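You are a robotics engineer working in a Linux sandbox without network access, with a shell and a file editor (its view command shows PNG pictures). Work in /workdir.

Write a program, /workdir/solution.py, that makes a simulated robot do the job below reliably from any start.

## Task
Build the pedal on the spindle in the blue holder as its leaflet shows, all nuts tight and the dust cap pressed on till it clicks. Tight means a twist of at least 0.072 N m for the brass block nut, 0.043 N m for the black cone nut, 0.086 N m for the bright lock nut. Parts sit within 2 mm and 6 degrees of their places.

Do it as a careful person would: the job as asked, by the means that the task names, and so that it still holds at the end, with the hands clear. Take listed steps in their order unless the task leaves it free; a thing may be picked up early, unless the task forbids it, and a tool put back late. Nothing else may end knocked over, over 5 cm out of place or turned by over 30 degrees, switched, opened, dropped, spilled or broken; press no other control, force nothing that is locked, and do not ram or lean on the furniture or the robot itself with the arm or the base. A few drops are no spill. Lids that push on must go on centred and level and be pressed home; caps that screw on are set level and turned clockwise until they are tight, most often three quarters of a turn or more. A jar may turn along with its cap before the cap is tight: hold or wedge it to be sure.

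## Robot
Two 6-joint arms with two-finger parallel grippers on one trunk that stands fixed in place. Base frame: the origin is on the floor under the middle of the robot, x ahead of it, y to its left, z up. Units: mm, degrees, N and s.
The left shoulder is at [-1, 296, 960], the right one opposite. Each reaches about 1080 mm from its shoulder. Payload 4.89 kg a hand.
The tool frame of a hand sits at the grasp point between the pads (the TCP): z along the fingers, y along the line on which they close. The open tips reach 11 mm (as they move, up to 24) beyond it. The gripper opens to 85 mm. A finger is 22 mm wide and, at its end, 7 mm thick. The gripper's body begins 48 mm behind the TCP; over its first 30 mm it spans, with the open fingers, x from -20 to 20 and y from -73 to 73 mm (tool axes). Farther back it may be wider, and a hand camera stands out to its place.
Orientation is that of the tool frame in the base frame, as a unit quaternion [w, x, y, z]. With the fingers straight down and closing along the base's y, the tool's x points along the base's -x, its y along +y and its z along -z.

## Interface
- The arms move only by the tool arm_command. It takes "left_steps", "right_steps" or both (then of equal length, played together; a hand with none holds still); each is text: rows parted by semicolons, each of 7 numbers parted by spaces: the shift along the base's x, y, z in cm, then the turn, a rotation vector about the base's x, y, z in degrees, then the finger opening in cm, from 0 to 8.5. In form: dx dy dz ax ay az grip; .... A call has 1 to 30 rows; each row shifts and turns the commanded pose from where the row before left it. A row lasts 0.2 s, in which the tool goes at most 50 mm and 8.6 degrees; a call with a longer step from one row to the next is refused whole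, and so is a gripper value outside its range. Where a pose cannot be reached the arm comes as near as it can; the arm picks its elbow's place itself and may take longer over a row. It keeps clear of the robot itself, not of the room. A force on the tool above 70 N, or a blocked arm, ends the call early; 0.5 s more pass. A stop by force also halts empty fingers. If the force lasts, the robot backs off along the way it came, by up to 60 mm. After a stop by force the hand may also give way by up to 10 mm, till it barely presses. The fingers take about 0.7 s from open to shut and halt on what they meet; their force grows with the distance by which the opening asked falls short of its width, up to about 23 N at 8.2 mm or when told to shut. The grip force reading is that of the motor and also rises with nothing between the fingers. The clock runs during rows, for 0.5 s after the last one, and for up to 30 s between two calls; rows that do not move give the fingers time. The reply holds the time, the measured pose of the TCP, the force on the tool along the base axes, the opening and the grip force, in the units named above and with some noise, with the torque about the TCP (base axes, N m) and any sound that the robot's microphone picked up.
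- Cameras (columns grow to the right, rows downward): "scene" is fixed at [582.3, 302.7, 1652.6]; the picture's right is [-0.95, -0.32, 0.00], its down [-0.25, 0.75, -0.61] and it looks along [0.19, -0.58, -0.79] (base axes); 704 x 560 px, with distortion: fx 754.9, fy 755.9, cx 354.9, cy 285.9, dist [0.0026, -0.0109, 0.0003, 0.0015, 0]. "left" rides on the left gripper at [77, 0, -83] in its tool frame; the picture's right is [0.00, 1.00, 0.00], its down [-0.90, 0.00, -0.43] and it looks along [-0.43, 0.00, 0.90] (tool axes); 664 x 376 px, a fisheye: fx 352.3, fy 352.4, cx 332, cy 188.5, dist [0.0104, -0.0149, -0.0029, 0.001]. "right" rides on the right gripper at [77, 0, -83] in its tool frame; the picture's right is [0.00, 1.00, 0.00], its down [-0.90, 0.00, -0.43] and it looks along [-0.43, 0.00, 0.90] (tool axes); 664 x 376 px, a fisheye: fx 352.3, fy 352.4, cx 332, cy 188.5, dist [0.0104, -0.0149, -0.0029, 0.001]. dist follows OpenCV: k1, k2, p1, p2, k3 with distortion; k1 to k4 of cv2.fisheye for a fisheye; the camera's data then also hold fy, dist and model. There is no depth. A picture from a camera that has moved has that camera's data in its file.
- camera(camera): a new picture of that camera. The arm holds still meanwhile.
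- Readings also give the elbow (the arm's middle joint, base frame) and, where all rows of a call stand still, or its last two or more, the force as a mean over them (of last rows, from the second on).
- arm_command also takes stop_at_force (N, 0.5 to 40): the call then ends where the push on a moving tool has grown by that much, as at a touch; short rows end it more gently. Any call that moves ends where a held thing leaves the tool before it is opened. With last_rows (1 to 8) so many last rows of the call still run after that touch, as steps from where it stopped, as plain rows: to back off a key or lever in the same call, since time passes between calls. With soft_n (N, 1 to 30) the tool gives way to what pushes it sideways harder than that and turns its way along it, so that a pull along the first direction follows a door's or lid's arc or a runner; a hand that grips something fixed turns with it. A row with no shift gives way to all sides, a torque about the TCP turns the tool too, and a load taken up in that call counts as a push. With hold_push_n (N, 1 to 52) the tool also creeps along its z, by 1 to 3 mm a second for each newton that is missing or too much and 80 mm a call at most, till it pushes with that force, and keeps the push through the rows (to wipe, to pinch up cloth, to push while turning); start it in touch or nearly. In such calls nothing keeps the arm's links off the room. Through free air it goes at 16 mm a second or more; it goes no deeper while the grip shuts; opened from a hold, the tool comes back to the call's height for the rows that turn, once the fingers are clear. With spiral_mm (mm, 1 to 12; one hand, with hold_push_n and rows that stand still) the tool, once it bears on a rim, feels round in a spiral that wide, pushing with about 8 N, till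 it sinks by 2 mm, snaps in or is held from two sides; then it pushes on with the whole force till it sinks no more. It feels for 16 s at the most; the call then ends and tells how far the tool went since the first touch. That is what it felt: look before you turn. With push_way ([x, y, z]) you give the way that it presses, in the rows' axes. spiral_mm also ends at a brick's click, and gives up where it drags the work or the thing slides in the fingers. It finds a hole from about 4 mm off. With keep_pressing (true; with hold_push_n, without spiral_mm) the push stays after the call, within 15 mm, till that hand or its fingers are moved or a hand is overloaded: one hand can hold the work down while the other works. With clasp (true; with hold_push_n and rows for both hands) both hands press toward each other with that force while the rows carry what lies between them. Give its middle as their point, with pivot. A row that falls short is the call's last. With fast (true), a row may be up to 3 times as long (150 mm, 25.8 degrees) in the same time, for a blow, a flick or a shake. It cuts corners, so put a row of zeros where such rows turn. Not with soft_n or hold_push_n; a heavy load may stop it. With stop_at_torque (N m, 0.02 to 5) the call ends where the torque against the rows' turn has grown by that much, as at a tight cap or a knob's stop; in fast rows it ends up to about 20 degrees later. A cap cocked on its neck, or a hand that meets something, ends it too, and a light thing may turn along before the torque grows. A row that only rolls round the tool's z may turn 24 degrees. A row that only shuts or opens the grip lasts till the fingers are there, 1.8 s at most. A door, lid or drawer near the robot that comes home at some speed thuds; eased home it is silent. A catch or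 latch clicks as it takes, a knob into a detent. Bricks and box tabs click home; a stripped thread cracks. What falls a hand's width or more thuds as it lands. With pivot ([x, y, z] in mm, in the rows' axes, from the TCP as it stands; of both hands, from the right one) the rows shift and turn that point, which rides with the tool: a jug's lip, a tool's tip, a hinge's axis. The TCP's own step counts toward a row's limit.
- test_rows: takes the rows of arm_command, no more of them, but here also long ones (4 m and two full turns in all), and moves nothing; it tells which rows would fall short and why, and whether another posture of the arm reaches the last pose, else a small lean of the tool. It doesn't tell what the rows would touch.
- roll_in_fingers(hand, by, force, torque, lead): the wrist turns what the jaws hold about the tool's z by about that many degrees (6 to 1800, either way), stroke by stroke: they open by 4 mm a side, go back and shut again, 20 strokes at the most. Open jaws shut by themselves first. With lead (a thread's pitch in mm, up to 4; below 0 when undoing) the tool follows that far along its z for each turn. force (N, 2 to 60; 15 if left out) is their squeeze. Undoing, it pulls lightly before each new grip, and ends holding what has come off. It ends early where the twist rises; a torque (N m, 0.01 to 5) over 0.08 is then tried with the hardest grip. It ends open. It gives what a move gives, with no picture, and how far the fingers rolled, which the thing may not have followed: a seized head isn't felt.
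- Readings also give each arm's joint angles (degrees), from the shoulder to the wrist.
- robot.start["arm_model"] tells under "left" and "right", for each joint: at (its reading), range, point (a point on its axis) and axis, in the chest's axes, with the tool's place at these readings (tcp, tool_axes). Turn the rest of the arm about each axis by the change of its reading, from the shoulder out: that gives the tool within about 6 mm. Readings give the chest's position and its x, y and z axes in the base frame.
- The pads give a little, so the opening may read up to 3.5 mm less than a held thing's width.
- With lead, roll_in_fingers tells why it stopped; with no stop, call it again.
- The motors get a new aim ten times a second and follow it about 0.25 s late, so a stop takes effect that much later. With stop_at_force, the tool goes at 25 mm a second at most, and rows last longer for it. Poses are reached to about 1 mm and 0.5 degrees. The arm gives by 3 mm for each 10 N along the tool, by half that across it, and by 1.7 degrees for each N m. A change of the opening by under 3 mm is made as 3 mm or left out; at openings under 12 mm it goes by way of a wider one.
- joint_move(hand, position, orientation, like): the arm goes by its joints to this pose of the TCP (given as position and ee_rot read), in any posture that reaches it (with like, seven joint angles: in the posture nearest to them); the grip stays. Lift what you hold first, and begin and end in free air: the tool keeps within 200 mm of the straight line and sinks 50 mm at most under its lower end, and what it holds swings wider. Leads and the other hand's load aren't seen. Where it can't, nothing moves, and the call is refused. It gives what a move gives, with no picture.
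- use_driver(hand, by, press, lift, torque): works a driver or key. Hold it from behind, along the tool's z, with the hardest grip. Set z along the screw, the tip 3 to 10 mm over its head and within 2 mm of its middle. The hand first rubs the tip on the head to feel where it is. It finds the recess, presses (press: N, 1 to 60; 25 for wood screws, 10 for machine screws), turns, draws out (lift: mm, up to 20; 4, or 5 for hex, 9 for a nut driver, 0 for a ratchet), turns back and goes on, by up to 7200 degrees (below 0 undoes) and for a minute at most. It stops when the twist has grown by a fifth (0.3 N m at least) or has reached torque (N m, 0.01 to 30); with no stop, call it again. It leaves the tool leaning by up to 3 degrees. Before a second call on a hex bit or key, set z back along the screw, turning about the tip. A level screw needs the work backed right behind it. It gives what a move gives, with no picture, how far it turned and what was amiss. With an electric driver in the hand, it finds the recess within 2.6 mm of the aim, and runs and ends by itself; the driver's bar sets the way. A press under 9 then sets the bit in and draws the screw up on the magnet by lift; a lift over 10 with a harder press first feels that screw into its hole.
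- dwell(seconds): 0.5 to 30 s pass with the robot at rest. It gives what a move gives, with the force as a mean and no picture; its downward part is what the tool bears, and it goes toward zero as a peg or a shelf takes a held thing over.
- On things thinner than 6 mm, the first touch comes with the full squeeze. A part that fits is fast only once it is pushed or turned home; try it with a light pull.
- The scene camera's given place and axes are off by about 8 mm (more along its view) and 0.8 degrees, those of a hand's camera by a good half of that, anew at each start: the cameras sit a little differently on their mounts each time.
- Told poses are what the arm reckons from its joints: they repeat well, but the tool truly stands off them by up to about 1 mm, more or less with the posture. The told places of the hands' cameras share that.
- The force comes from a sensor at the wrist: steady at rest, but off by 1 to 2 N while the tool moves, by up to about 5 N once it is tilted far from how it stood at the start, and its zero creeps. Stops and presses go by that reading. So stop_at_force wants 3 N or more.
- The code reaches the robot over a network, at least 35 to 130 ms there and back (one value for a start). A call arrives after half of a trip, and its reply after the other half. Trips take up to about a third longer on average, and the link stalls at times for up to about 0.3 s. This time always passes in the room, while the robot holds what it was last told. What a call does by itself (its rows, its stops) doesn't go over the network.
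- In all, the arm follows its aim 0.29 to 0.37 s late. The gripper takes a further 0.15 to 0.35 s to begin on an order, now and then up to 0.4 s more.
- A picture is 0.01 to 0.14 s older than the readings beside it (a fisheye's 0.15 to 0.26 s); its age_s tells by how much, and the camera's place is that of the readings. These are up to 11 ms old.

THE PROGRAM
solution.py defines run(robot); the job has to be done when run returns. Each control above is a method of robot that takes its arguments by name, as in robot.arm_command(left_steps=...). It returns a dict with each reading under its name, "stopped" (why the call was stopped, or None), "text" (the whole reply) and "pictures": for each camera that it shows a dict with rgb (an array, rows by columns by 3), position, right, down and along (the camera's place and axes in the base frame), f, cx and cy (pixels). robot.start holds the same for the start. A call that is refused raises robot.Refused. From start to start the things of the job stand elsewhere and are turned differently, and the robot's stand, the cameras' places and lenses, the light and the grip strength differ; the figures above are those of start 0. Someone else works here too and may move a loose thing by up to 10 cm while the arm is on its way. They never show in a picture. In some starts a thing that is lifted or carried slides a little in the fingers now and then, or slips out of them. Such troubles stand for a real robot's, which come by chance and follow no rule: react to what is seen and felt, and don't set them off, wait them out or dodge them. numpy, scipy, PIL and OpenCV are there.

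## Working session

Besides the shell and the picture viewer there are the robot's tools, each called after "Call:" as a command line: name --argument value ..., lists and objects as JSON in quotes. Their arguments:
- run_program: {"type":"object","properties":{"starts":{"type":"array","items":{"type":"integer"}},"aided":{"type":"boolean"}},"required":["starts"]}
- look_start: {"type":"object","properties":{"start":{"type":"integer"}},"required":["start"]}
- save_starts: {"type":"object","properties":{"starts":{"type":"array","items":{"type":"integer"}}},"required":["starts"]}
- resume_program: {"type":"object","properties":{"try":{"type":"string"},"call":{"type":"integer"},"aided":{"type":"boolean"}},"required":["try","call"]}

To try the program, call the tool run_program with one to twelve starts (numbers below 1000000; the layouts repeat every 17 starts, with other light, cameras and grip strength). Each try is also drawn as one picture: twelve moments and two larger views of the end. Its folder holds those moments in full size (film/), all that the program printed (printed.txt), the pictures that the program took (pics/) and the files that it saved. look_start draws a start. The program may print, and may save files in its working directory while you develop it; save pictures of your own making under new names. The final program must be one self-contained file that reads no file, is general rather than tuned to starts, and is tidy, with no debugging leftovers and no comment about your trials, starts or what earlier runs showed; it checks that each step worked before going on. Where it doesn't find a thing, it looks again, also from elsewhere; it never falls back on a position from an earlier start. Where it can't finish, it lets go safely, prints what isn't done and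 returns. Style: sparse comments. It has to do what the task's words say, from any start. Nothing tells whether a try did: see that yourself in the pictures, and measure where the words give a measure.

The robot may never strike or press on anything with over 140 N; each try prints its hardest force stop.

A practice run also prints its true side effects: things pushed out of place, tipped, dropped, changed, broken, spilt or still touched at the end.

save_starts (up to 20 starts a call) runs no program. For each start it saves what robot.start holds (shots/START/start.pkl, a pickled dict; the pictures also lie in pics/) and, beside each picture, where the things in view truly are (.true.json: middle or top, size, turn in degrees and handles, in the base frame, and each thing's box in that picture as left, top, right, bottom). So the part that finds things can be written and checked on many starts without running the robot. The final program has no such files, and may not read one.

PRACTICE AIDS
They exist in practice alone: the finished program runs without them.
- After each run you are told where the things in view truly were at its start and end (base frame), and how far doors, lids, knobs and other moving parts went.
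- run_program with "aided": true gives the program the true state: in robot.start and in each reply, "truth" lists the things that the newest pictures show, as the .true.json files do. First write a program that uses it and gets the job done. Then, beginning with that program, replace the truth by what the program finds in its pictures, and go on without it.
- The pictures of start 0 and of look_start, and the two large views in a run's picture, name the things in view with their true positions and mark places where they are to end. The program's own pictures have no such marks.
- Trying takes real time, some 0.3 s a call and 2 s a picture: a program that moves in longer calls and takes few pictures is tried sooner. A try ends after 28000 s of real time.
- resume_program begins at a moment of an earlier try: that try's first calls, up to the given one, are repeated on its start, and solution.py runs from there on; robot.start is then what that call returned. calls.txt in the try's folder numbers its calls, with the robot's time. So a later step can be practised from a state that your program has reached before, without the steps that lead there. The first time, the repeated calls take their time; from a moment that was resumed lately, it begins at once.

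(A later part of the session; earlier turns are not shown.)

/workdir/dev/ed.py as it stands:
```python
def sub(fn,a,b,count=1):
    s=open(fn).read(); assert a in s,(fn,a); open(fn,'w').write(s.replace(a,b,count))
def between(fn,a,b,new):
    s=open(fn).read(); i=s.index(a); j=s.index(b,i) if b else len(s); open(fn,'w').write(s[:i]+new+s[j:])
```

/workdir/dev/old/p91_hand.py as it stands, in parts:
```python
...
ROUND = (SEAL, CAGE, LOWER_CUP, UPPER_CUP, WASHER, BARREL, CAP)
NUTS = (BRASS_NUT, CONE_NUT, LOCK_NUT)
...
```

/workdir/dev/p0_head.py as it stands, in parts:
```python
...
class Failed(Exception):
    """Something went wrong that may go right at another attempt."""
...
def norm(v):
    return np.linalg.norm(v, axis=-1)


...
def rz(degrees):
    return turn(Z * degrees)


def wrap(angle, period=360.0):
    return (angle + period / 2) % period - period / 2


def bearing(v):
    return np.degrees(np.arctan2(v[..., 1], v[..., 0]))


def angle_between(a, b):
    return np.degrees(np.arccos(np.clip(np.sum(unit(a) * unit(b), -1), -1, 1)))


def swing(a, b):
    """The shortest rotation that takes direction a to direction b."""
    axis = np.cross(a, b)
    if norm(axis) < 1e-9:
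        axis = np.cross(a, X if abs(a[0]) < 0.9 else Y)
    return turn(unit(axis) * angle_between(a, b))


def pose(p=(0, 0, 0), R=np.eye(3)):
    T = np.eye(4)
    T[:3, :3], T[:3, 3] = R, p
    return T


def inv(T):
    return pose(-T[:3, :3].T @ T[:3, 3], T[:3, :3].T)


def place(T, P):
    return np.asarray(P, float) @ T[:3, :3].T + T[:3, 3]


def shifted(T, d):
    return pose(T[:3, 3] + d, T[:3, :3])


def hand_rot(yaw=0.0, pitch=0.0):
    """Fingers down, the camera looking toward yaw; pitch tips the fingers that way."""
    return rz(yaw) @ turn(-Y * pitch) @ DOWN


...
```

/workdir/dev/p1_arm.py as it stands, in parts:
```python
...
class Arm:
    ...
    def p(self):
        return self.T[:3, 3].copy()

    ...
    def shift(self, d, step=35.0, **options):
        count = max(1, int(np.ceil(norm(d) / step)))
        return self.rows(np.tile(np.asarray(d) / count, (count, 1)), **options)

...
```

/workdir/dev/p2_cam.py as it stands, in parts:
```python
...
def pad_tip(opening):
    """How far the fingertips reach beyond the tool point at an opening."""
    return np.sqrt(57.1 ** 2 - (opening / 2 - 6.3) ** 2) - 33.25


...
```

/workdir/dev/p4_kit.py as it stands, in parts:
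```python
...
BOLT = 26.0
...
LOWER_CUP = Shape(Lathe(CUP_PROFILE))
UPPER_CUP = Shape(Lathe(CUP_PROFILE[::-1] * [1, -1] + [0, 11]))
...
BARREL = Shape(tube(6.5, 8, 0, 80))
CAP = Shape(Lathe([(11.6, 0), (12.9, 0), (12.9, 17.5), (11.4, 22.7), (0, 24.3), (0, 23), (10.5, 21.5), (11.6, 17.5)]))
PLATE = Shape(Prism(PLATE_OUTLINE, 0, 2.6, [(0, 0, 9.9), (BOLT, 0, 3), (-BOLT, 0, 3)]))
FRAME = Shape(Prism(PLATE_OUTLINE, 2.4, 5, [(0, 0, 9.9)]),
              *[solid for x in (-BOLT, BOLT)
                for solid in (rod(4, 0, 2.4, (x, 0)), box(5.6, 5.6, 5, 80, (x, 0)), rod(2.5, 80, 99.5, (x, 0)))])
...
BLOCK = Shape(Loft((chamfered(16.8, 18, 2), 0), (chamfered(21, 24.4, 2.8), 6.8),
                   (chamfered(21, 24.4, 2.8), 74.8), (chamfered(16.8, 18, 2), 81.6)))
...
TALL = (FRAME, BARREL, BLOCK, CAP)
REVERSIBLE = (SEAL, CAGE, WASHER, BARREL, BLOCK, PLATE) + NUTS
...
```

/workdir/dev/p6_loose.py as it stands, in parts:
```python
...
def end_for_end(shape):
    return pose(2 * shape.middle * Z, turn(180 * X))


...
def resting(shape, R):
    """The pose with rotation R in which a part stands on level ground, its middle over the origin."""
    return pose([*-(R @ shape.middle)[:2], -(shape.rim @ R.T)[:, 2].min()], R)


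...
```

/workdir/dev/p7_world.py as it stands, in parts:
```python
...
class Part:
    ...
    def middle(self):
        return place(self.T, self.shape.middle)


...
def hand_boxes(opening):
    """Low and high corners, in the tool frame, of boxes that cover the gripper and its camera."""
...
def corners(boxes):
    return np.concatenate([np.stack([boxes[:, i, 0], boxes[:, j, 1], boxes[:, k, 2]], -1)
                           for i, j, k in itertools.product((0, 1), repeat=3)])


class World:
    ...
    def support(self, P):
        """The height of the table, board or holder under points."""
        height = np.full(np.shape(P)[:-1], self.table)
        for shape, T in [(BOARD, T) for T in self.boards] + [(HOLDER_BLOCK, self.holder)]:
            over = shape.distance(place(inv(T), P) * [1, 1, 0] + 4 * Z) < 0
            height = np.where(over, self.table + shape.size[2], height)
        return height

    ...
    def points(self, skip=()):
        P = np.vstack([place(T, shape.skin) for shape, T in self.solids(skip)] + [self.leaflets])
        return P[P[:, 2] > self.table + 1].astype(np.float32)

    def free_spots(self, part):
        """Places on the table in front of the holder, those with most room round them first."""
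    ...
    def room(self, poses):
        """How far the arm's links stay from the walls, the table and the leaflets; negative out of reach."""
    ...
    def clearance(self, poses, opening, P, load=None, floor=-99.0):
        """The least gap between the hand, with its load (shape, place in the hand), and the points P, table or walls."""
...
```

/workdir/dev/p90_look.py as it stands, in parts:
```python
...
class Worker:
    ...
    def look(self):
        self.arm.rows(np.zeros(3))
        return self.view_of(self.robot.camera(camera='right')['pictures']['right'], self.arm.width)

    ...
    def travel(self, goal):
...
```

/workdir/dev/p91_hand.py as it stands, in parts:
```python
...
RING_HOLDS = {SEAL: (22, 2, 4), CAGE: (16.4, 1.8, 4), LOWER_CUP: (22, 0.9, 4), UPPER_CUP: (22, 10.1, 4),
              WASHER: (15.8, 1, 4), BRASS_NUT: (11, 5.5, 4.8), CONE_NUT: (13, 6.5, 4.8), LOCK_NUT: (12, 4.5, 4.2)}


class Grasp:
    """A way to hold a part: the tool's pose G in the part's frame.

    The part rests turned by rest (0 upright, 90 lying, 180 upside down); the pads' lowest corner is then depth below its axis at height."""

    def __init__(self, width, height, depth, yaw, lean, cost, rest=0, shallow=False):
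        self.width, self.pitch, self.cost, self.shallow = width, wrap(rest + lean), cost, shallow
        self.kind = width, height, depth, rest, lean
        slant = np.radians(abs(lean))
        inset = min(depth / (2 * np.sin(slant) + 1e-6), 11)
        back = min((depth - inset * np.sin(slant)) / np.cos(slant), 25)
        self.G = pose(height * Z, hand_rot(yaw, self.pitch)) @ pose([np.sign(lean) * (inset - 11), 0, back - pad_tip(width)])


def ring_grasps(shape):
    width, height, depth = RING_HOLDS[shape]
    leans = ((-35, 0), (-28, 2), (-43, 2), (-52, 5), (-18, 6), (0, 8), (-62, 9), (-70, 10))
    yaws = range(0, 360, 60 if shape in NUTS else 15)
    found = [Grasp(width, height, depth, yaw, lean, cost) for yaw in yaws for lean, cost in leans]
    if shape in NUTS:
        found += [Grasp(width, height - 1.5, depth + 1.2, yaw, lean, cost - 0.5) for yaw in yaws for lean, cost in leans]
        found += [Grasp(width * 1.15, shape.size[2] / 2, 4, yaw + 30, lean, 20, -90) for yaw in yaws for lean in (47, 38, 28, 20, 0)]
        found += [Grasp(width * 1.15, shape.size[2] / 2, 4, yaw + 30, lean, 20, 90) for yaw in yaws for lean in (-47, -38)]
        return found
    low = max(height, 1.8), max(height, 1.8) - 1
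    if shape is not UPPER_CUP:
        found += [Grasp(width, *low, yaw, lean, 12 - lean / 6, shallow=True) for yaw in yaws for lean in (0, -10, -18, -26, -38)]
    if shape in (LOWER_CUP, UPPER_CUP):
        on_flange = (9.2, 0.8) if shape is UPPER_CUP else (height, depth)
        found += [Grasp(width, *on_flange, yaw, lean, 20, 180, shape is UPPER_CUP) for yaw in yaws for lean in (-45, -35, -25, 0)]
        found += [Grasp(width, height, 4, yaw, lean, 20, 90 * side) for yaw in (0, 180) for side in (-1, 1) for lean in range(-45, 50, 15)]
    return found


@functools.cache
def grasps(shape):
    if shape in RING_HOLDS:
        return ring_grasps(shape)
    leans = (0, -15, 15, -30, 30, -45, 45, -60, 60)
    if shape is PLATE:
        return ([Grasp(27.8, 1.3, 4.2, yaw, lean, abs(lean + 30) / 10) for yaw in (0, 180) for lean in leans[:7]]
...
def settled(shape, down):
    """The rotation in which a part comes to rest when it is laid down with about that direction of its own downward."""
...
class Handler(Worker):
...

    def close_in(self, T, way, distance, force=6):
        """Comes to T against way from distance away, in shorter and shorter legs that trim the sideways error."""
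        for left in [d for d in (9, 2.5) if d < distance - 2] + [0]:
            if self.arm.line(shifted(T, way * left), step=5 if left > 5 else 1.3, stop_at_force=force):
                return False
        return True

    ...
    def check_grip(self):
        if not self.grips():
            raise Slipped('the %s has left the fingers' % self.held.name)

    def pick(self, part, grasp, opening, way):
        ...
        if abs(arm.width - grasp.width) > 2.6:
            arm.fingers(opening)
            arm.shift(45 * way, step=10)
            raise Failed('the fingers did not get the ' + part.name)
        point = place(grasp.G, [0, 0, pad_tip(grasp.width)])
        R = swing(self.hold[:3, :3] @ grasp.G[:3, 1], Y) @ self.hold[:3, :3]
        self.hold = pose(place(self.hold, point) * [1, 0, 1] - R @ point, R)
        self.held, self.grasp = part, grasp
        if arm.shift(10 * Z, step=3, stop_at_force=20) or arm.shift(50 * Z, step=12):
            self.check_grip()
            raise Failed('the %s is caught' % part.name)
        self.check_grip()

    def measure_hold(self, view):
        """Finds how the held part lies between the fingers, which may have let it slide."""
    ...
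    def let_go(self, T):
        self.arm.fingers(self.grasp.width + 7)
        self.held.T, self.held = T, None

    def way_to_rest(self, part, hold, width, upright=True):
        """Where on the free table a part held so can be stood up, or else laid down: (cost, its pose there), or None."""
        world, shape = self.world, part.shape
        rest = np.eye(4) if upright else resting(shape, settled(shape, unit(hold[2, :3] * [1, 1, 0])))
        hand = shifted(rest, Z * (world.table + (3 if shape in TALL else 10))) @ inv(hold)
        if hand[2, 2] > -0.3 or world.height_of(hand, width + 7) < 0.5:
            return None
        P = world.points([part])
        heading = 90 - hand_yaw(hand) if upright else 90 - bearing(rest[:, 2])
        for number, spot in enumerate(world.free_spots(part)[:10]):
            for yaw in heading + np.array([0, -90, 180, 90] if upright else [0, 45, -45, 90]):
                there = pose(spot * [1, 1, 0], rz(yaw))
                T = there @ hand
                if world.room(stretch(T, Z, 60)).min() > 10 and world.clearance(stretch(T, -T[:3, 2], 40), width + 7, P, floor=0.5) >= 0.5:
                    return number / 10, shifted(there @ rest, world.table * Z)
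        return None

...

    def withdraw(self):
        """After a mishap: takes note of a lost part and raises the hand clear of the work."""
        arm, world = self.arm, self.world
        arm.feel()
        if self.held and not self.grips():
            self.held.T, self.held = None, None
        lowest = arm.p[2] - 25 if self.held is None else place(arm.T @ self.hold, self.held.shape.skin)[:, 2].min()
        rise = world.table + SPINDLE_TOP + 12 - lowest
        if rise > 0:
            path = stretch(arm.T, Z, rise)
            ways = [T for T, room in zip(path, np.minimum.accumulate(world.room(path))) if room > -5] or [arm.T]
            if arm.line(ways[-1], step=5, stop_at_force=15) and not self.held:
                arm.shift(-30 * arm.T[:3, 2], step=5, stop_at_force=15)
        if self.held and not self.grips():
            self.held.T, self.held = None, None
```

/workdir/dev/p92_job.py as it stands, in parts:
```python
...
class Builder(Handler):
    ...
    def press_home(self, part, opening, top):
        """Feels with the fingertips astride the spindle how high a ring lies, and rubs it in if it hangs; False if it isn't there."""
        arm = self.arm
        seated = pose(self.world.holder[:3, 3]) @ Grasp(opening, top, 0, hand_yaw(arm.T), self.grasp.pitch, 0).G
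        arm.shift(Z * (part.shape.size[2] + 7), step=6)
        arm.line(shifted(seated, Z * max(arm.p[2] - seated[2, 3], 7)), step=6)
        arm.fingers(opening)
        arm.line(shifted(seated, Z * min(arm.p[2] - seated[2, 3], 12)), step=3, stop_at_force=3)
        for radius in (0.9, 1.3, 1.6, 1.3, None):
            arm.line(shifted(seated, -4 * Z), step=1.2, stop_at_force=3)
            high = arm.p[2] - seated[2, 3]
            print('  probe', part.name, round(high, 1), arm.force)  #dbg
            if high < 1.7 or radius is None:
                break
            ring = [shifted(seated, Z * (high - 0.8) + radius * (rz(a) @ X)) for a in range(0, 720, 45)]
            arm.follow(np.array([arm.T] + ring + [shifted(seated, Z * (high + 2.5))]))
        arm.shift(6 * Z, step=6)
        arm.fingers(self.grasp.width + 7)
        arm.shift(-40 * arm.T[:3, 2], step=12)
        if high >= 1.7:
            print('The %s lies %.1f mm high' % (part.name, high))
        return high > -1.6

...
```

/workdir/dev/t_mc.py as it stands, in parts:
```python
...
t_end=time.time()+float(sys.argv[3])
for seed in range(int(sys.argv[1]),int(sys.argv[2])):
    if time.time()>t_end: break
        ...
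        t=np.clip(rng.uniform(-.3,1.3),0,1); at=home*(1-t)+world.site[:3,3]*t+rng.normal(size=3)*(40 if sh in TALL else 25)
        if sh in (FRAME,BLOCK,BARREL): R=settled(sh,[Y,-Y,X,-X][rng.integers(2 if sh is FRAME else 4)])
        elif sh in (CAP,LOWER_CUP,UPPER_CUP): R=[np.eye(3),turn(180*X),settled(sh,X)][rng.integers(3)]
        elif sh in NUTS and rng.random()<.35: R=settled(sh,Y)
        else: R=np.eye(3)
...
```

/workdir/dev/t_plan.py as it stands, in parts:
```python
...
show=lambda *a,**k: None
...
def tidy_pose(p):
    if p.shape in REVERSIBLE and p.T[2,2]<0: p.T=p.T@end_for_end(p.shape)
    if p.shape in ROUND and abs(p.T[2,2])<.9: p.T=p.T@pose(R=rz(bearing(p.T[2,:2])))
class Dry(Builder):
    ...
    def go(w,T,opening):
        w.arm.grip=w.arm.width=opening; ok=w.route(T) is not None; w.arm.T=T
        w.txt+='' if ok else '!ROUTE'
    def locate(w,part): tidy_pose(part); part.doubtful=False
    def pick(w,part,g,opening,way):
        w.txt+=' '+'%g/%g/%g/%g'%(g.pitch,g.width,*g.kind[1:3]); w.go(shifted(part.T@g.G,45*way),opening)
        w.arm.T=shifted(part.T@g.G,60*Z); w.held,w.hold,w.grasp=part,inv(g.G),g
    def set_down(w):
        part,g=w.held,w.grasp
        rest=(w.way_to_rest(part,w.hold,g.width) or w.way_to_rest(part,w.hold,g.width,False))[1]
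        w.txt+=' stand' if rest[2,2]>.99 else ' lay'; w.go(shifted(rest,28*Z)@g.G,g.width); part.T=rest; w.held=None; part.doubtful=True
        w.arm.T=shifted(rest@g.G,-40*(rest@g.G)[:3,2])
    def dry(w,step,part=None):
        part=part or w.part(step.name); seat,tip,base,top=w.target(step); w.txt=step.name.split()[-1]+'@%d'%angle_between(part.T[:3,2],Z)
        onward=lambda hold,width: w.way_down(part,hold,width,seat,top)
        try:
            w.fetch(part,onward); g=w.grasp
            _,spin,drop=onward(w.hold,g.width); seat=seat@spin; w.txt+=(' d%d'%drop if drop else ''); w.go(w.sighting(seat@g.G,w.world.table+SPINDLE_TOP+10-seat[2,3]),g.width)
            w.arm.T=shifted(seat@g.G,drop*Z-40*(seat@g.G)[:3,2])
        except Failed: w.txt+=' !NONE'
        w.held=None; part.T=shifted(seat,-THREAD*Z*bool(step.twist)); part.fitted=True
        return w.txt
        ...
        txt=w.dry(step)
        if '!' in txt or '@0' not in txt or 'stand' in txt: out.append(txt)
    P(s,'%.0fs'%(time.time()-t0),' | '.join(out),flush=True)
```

View /workdir/pics/m.png

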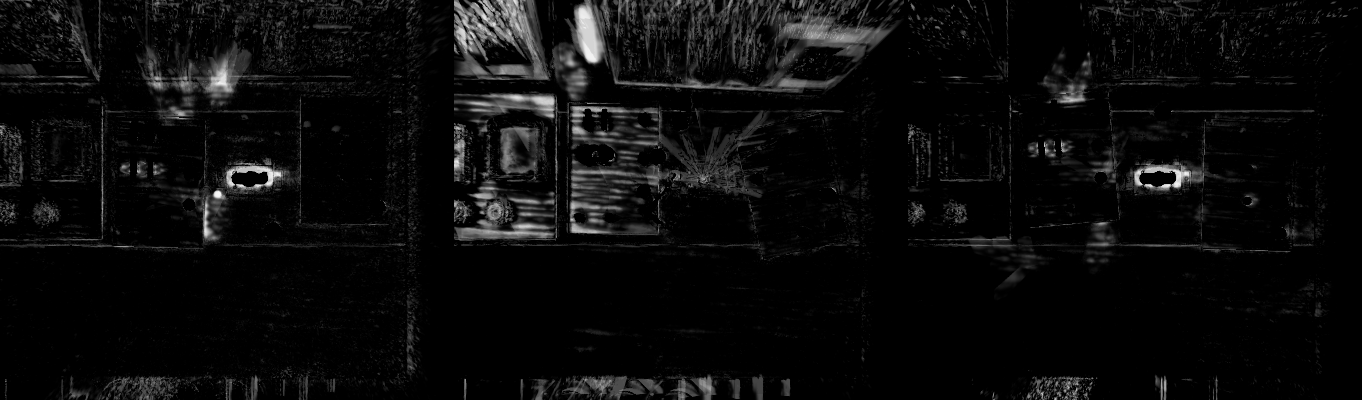

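```bash
cd /workdir/dev; rm -f ov_*.png; python - <<'E'
from ed import *
between('p91_hand.py','class Grasp:','    def close_in(','''class Grasp:
    """A way to hold a part: the tool's pose G in the part's frame. A shallow one is made by feeling for the ground."""

    def __init__(self, G, width, cost, shallow=False):
        self.G, self.width, self.cost, self.shallow = G, width, cost, shallow
        self.pitch = np.degrees(np.arctan2(-G[2, 0], -G[2, 2]))


def level_grasp(width, height, depth, yaw, lean, cost=0.0, shallow=False):
    """A hold on an upright part at height, with the pads' lowest corner depth below that."""
    slant = np.radians(abs(lean))
    inset = min(depth / (2 * np.sin(slant) + 1e-6), 11)
    back = min((depth - inset * np.sin(slant)) / np.cos(slant), 25)
    G = pose(height * Z, hand_rot(yaw, lean)) @ pose([np.sign(lean) * (inset - 11), 0, back - pad_tip(width)])
    return Grasp(G, width, cost, shallow)


@functools.cache
def upright_grasps(shape):
    if shape in RING_HOLDS:
        width, height, depth = RING_HOLDS[shape]
        leans = ((-35, 0), (-28, 2), (-43, 2), (-52, 5), (-18, 6), (0, 8), (-62, 9), (-70, 10))
        yaws = range(0, 360, 60 if shape in NUTS else 15)
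        found = [level_grasp(width, height, depth, yaw, lean, cost) for yaw in yaws for lean, cost in leans]
        if shape in NUTS:
            found += [level_grasp(width, height - 1.5, depth + 1.2, yaw, lean, cost - 0.5) for yaw in yaws for lean, cost in leans]
        elif shape is not UPPER_CUP:
            found += [level_grasp(width, 1.8, 0.8, yaw, lean, 12 - lean / 6, True) for yaw in yaws for lean in (0, -10, -18, -26, -38)]
        return found
    leans = (0, -15, 15, -30, 30, -45, -60)
    if shape is PLATE:
        return ([level_grasp(27.8, 1.3, 4.2, yaw, lean, abs(lean + 30) / 10) for yaw in (0, 180) for lean in leans[:6]]
                + [level_grasp(27.8, 2, 1, yaw, lean, 10 + abs(lean) / 6, True) for yaw in (0, 180) for lean in (0, -12, 12, -30)])
    sides, heights, depth = {
        BARREL: ([(16, yaw) for yaw in range(0, 360, 15)], (72, 50), 14),
        CAP: ([(25.8, yaw) for yaw in range(0, 360, 15)], (14, 11), 9),
        FRAME: ([(57.6, 90), (57.6, 270)], (70, 60, 45, 30), 9),
        BLOCK: ([(24.6, 0), (21.6, 90), (24.6, 180), (21.6, 270)], (58, 66, 41), 12)}[shape]
    return [level_grasp(width, height, depth, yaw, lean, abs(lean + 10 * (shape is BARREL)) / 10 + abs(height - heights[0]) / 15)
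            for (width, yaw), height, lean in itertools.product(sides, heights, leans)]


def pinch_lines(shape):
    """Where a part can be pinched: the width there, the point between the pads, the line's direction and a cost."""
    def across(width, heights, yaws=range(0, 180, 15), cost=0.0, at=0 * X):
        return [(width, at + z * Z, rz(yaw) @ Y, cost + number / 2) for number, z in enumerate(heights) for yaw in yaws]

    ends = [(shape.size[2], shape.middle, Z, 1.5)]
    if shape in NUTS:
        flats, heights = RING_HOLDS[shape][0], (shape.middle[2], shape.size[2] - 1.5)
        return across(flats, heights, (0, 60, 120)) + across(flats * 1.15, heights, (30, 90, 150), 1) + ends
    if shape in (LOWER_CUP, UPPER_CUP):
        return ends + [line for width, z, cost in ((22, 0.9, 0), (18.8, 4.5, 0.5), (11.8, 9, 1))
                       for line in across(width, [z if shape is LOWER_CUP else 11 - z], cost=cost)]
    if shape is FRAME:
        return (across(57.6, (60, 45, 70, 33, 24), [90]) + [(2.6, np.array([x, y, 3.7]), Z, 3) for x, y in ((0, 12), (0, -12), (16, 6), (-16, 6), (16, -6), (-16, -6))]
                + [line for x in (-BOLT, BOLT) for line in across(5.6, (30, 50, 70), (0, 90), 5, x * X)])
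    if shape is PLATE:
        return across(27.8, [2], [0]) + across(72, [2], [90], 3) + across(20, [2], [0], 2, BOLT * X) + across(20, [2], [0], 2, -BOLT * X)
    if shape is BLOCK:
        return across(24.6, (58, 68, 41, 25, 13), [0]) + across(21.6, (58, 68, 41, 25, 13), [90]) + ends
    heights = {BARREL: (70, 55, 40, 25, 10), CAP: (15, 10, 5)}.get(shape, [max(shape.middle[2], 1.6)])
    return across(shape.size[0], heights) + ends


def pinches(shape, T, floor):
    """Grasps for a part in any pose T, with the pads as deep as the floor under it allows."""
    found, back = [], inv(T)
    for width, point, line, cost in pinch_lines(shape):
        point, line, tip = place(T, point), T[:3, :3] @ line, pad_tip(width)
        for y, lean in itertools.product((line, -line), PINCH_LEANS) if abs(line[2]) < 0.5 else ():
            R = hand_rot(bearing(y) - 90, lean)
            R = swing(R[:, 1], y) @ R
            for aside in (0, -5, 5, -8.5, 8.5):
                most = (point[2] - floor - 1 - 11 * abs(R[2, 0]) - aside * R[2, 0] - abs(y[2]) * (width / 2 + 7)) / -R[2, 2]
                for depth in [min(most, 9)] * int(most > 0.5) + [2.5] * int(most > 5):
                    G = back @ pose(point, R) @ pose([-aside, 0, depth - tip])
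                    q = place(inv(G), shape.rim)
                    if not ((abs(q[:, 0]) < 12) & (q[:, 2] < tip + 1) & (abs(q[:, 1]) > width / 2 + 1)).any():
                        found.append(Grasp(G, width, cost + 4 / (depth + 0.5) + aside ** 2 / 30 + abs(lean) / 40, most < 2))
    return found


def tilt_of(shape, down):
    tilt = angle_between(down, -Z)
    return np.minimum(tilt, 180 - tilt) if shape in REVERSIBLE else tilt


@functools.cache
def release_poses():
    return np.array([pose(R=hand_rot(0, lean)) for lean in range(-72, 73)])


def release(shape, hold, width):
    """How best to put a held part down so that it ends up upright: cost, its pose when let go and once settled."""
    hands, boxes = release_poses(), hand_boxes(width + 7)
    poses = hands @ hold
    downs = -poses[:, 2, :3]
    rests = shape.settled(downs)
    lowest = lambda T, P: (T[:, 2, :3] @ P.T).min(1) + T[:, 2, 3]
    part, pads, body = lowest(poses, shape.rim), lowest(hands, corners(boxes[:2])), lowest(hands, corners(boxes[2:]))
    drop, topple, tilt = np.maximum(part - pads, 0), angle_between(downs, rests), tilt_of(shape, rests)
    unsure = ndimage.maximum_filter1d(tilt, 21) - ndimage.minimum_filter1d(tilt, 21) > 20
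    cost = tilt / 12 + topple / 15 + drop / 2.5 + abs(np.arange(-72, 73)) / 60
    cost[(body < np.minimum(part, pads) + 2) | (topple > 45) | (drop > 10)] = np.inf
    cost[((tilt < 45) & ((topple > 2) | (drop > 2)) if max(shape.size) > 75 else unsure)] = np.inf
    k = np.argmin(cost)
    there = shifted(poses[k], -place(poses[k], shape.middle) * [1, 1, 0] - min(part[k], pads[k]) * Z)
    return cost[k], there, resting(shape, swing(poses[k, :3, :3] @ rests[k], -Z) @ poses[k, :3, :3])


def stretch(T, way, length, step=6.0):
    return np.array([shifted(T, way * d) for d in np.linspace(0, length, int(np.ceil(length / step)) + 1)])


def hand_yaw(T):
    return bearing(np.cross(T[:3, 1], Z))


class Handler(Worker):
    def way_in(self, part, grasp, others):
        """How to come at a part with a grasp, clear of the other things' points: (cost, opening, way out), or None."""
        world, T = self.world, part.T @ grasp.G
        if T[2, 2] > -0.28 or abs(T[2, 1]) > 0.5 or world.clearance(T, grasp.width + 4, others) < 0.3 or world.room(T) < 0:
            return None
        everything = np.vstack([others, place(part.T, part.shape.skin).astype(np.float32)])
        for gap, extra in ((5, 0), (3, 1), (2, 3)):
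            opening = min(grasp.width + 2 * gap, 85)
            for way in (Z, -T[:3, 2]):
                path = stretch(T, way, 45)
                least = world.clearance(path, opening, everything, floor=0.8)
                if least >= 0.8:
                    out = stretch(shifted(T, 4 * Z), way, 56)
                    if min(world.room(path).min(), world.room(out).min()) >= 0 and world.clearance(out, grasp.width, others, floor=0.8) >= 0.8:
                        return extra + max(0, 2.5 - least) + max(0, 20 - world.room(T)) / 10 + 5 * abs(T[2, 1]), opening, way
        return None

    def choose(self, part, options, onward):
        """Of the options (cost, the part's pose, grasp), the best that can take the part and for which onward has a plan."""
        best, known, start = None, {}, part.T
        others = self.world.points([part])
        others = others[norm(others - part.middle) < 340]
        for cost, part.T, grasp in sorted(options, key=lambda option: option[0]):
            if cost == np.inf or best and cost + min(plan[0] for plan in known.values() if plan) >= best[0]:
                break
            key = tuple((rz(-hand_yaw(grasp.G) * (part.shape in ROUND + NUTS)) @ grasp.G[:3]).round(1).flat)
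            way = self.way_in(part, grasp, others) if known.get(key, True) else None
            if way and key not in known:
                known[key] = onward(inv(grasp.G), grasp.width)
            if way and known[key]:
                cost += way[0] + known[key][0] + abs(wrap(hand_yaw(part.T @ grasp.G) - 90)) / 120
                if best is None or cost < best[0]:
                    best = cost, part.T, grasp, way[1], way[2]
        part.T = best[1] if best else start
        print('  choose', part.name, len(options), best and (round(best[0], 1), best[2].width, 'pitch', round(best[2].pitch), 'on pad', (place(inv(best[2].G), part.shape.middle) - Z * pad_tip(best[2].width)).round(1), round(hand_yaw(part.T @ best[2].G)), best[3], best[4]))  #dbg
        return best and best[2:]

    def way_to_use(self, part, onward):
        """A grasp with which a part can go straight to its place."""
        shape = part.shape
        if part.T[2, 2] > 0.99:
            return self.choose(part, [(grasp.cost, part.T, grasp) for grasp in upright_grasps(shape)], onward)
        ends = [part.T, part.T @ end_for_end(shape)][:(shape in TALL) * (1 + (shape in REVERSIBLE))]
        return self.choose(part, [(grasp.cost + abs(grasp.pitch) / 10, T, grasp) for T in ends for grasp in pinches(shape, T, self.floor_under(part))
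                                  if abs(grasp.G[2, 1]) < 0.01 and -73 < grasp.pitch < 33 and grasp.width > 10], onward)

    def way_to_shift(self, part):
        """A grasp with which a part can be put on the free table, as nearly upright as may be."""
        grasps = pinches(part.shape, part.T, self.floor_under(part)) + upright_grasps(part.shape) * int(part.T[2, 2] > 0.99)
        options = [(grasp.cost + release(part.shape, inv(grasp.G), grasp.width)[0], part.T, grasp) for grasp in grasps]
        return self.choose(part, options, lambda hold, width: self.way_to_rest(part, hold, width))

    def floor_under(self, part):
        return self.world.support(place(part.T, part.shape.rim)).min()

''')
sub('p91_hand.py','''LOCK_NUT: (12, 4.5, 4.2)}
''','''LOCK_NUT: (12, 4.5, 4.2)}
PINCH_LEANS = (0, -10, 10, -22, 22, -35, 35, -48, 48, -60, 60, -72, 72)
''')
sub('p91_hand.py','''        if arm.shift(10 * Z, step=3, stop_at_force=20) or arm.shift(50 * Z, step=12):
''','''        if arm.shift(4 * Z + 6 * way, step=3, stop_at_force=20) or arm.shift(50 * way, step=12):
''')
between('p91_hand.py','    def way_to_rest(','    def withdraw(','''    def way_to_rest(self, part, hold, width):
        """Where on the free table a part held so can be put down: (cost, its poses when let go and once settled), or None."""
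        world = self.world
        cost, there, rest = release(part.shape, hold, width)
        hand, P = there @ inv(hold), world.points([part])
        upright = tilt_of(part.shape, -rest[2, :3]) < 20
        heading = 90 - hand_yaw(hand) if upright else 90 - bearing(rest[:, 2])
        for number, spot in enumerate(world.free_spots(part)[:10] if cost < np.inf else ()):
            for yaw in heading + np.array([0, -90, 180, 90] if upright else [0, 45, -45, 90, 180, -90]):
                at = pose(spot, rz(yaw))
                T = shifted(at @ hand, Z)
                if world.room(stretch(T, Z, 60)).min() > 10 and world.clearance(stretch(T, -T[:3, 2], 40), width + 7, P, floor=0.5) >= 0.5:
                    return number / 10, at @ there, at @ rest
        return None

    def set_down(self):
        """Puts the held part on a free spot, upright if it can, where it can be taken afresh."""
        arm, part = self.arm, self.held
        plan = self.way_to_rest(part, self.hold, self.grasp.width)
        if plan is None:
            raise Failed('there is no spot to put the %s down' % part.name)
        self.travel(shifted(plan[1], 28 * Z) @ inv(self.hold))
        view = self.look()
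        Q = self.measure_hold(view)
        show('stand', view, [(part.shape, Q)])  #dbg
        arm.line(shifted(plan[1], 14 * Z) @ inv(self.hold), step=4, stop_at_force=3)
        touched = arm.line(shifted(plan[1], -9 * Z) @ inv(self.hold), step=1.2, stop_at_force=3)
        print('  set', bool(touched), (arm.T @ self.hold)[:3, 3] - plan[1][:3, 3], 'tilt', angle_between(plan[1][:3, 2], Z).round(), angle_between(plan[2][:3, 2], Z).round())  #dbg
        self.check_grip()
        self.let_go(plan[2])
        arm.shift(-40 * arm.T[:3, 2], step=10)
        part.doubtful = True

    def fetch(self, part, onward=None):
        """Takes a part with a hold for which onward has a plan, after putting it right on the table if need be.

        Without onward it only gets the part to stand upright."""
        for _ in range(6):
            if self.held:
                self.set_down()
            part.checked = part.T is None or part.doubtful
            if part.checked:
                self.locate(part)
            if onward is None and part.T[2, 2] > 0.97:
                return None
            plan = onward and self.way_to_use(part, onward)
            if plan:
                return self.pick(part, *plan)
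            plan = self.way_to_shift(part)
            if not plan:
                part.doubtful = True
                break
            self.pick(part, *plan)
        raise Failed('the %s cannot be reached' % part.name)

''')
sub('p92_job.py',"Grasp(opening, top, 0, hand_yaw(arm.T), self.grasp.pitch, 0).G","level_grasp(opening, top, 0, hand_yaw(arm.T), self.grasp.pitch).G")
# dry runner
between('t_plan.py',"    def pick(w,","    def dry(",'''    def pick(w,part,g,opening,way):
        q=place(inv(g.G),part.shape.middle)-Z*pad_tip(g.width)
        w.txt+=' [%d w%g x%.0f d%.0f l%.0f]'%(g.pitch,g.width,q[0],-q[2],angle_between((part.T@g.G)[:3,2],-Z)); w.go(shifted(part.T@g.G,45*way),opening)
        w.arm.T=shifted(part.T@g.G,56*way+4*Z); w.held,w.hold,w.grasp=part,inv(g.G),g
    def set_down(w):
        part,g=w.held,w.grasp
        _,there,rest=w.way_to_rest(part,w.hold,g.width)
        w.txt+=' put%d>%d^%.0f'%(angle_between(there[:3,2],Z),angle_between(rest[:3,2],Z),place(there,part.shape.rim)[:,2].min()-w.world.table); w.go(shifted(there,28*Z)@g.G,g.width); part.T=rest; w.held=None; part.doubtful=True
        w.arm.T=shifted(there@g.G,-40*(there@g.G)[:3,2])
''')
sub('t_plan.py',"or 'stand' in txt","or 'put' in txt")
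sub('t_plan.py',"abs(p.T[2,2])<.9:","abs(p.T[2,2])<.97:")
sub('t_mc.py',"R=settled(sh,[Y,-Y,X,-X][rng.integers(2 if sh is FRAME else 4)])","R=lie(sh,[Y,-Y,X,-X][rng.integers(2 if sh is FRAME else 4)])")
sub('t_mc.py',"settled(sh,X)][","lie(sh,X)][")
sub('t_mc.py',"R=settled(sh,Y)","R=lie(sh,Y)")
sub('t_mc.py',"t_end=","lie=lambda sh,d: swing(sh.settled(d),-Z)\nseeds=range(int(sys.argv[1]),int(sys.argv[2])) if len(sys.argv)<5 else map(int,sys.argv[4].split(','))\nt_end=")
sub('t_mc.py',"for seed in range(int(sys.argv[1]),int(sys.argv[2])):","for seed in seeds:")
E
(timeout 500 python t_mc.py 0 0 450 0,5,6,7,11,15,31,32,36,37,41,45 > /tmp/a.txt 2>&1 & timeout 500 python t_mc.py 0 0 450 46,52,55,59,62,63,64,66,69,76,79,87 > /tmp/b.txt 2>&1; wait); cat /tmp/a.txt /tmp/b.txt | cut -c1-200
```

```text
0 L 15 step 10 [ -53. -166.   14.] 27s cup@179 [170 w18.8 x5 d2 l10] put179>179^0 [169 w18.8 x5 d2 l10] put179>179^0 [169 w18.8 x5 d2 l10] put179>179^0 [169 w18.8 x5 d2 l10] put179>179^0 [169 w18.8 x5
5 L 10 step 12 [ -37. -157.   16.] 20s nut@89 [-99 w14.95 x-5 d5 l10] put36>0^0 [-34 w13 x-8 d1 l35]
6 L 7 step 8 [-111.  175.    6.] 9s nut@89 [89 w12.65 x-5 d5 l0] put152>179^1 [-35 w11 x-8 d2 l35]
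7 L 16 step 10 [-119. -141.   14.] 20s cup@179 [170 w18.8 x5 d2 l10] put179>179^0 [169 w18.8 x5 d2 l10] put179>179^0 [169 w18.8 x5 d2 l10] put179>179^0 [169 w18.8 x5 d2 l10] put179>179^0 [169 w18.8 x5
11 L 1 step 2 [ -45. -137.   14.] 29s cup@179 [-180 w22 x0 d-2 l0] put126>125^0 [65 w22 x-9 d4 l60] put42>0^0 [-38 w22 x-8 d3 l38]
15 L 16 step 11 [ 18. -13.  27.] 54s cage@0 !NONE
31 L 9 step 14 [  27. -283.   15.] 18s nut@89 [29 w13.8 x-8 d2 l60] put22>0^0 [0 w12 x-0 d2 l0] put0>0^0 [0 w12 x-0 d2 l0] put0>0^0 [0 w12 x0 d2 l0] put0>0^0 [0 w12 x-0 d2 l0] put0>0^0 [0 w12 x0 d2 l0
32 L 15 step 2 [-34. -83.   6.] 28s cup@179 [-180 w22 x0 d-2 l0] put125>125^0 [-103 w22 x4 d1 l22] put44>0^2 [-38 w22 x-8 d3 l38]
36 L 5 step 2 [ -21. -152.   17.] 20s cup@126 [91 w22 x-5 d4 l35] put44>0^2 [-38 w22 x-8 d3 l38]
37 L 2 step 11 [-49. -11.   2.] 58s cage@0 !NONE
41 L 10 step 15 [ 99. -23.  11.] 50s cap@179 [-170 w25.8 x0 d7 l10] put105>90^0 [30 w25.8 x-4 d7 l60]
45 L 16 step 9 [-52.  75.   4.] 45s nut@0 [0 w11 x-5 d3 l0] put0>0^0 [-35 w11 x-8 d2 l35]
46 L 8 step 14 [  84. -192.   15.] 24s nut@89 [-99 w13.8 x5 d2 l10] put147>179^0 [0 w12 x-0 d2 l0] put0>0^0 [0 w12 x-0 d2 l0] put0>0^0 [0 w12 x0 d2 l0] put0>0^0 [0 w12 x-0 d2 l0] put0>0^0 [0 w12 x0 d2
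52 L 16 step 9 [-34.  67.   4.] 56s nut@0 [-10 w11 x-0 d1 l10] put0>0^0 [-35 w11 x-8 d2 l35]
55 L 16 step 13 [-42. -21.   1.] 56s washer@0 !NONE
59 L 14 step 9 [48. -0.  6.] 41s nut@89 [-124 w8 x-5 d1 l35] put89>90^0 [-89 w12.65 x-7 d4 l0] put26>0^0 [-35 w11 x-8 d2 l35]
62 L 7 step 9 [-18.   8.  29.] 61s nut@0 !NONE
63 L 7 step 8 [-41.  -2.   6.] 38s nut@89 !NONE
64 L 8 step 15 [-37.  67.  13.] 76s cap@90 [-9 w24.3 x-0 d2 l10] put89>90^0 [30 w25.8 x-4 d7 l60]
66 L 16 step 14 [-14. -75.   6.] 47s nut@89 [-79 w13.8 x-5 d2 l10] put17>0^2 [0 w12 x0 d2 l0] put0>0^0 [0 w12 x-0 d2 l0] put0>0^0 [0 w12 x0 d2 l0] put0>0^0 [0 w12 x-0 d2 l0] put0>0^0 [0 w12 x0 d2 l0] 
69 L 0 step 9 [-19.  17.  29.] 65s nut@0 !NONE
```

```bash
cd /workdir; ls dev; wc -l dev/p*_*.py
```

```text
base.py
cache
dbg.py
dv.py
ed.py
ex1.py
ex2.py
ex3.py
ex4.py
ex5.py
ex6.py
lg.sh
mk.py
mont.py
old
p0_head.py
p1_arm.py
p2_cam.py
p3_shapes.py
p4_kit.py
p5_scene.py
p6_loose.py
p7_world.py
p90_look.py
p91_hand.py
p92_job.py
t3.py
t_a.py
t_cal.py
t_cal2.py
t_chg.py
t_col.py
t_fing.py
t_geo.py
t_geo2.py
t_hull.py
t_kin.py
t_leaf.py
t_loose.py
t_map.py
t_mc.py
t_plan.py
t_scene.py
t_tip.py
t_tip2.py
t_wall.py
t_why.py
x1.py
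x2.py
x3.py
x4.py
   117 dev/p0_head.py
   127 dev/p1_arm.py
   157 dev/p2_cam.py
   283 dev/p3_shapes.py
    56 dev/p4_kit.py
   102 dev/p5_scene.py
   174 dev/p6_loose.py
   100 dev/p7_world.py
   276 dev/p90_look.py
   327 dev/p91_hand.py
   413 dev/p92_job.py
  2132 total
```

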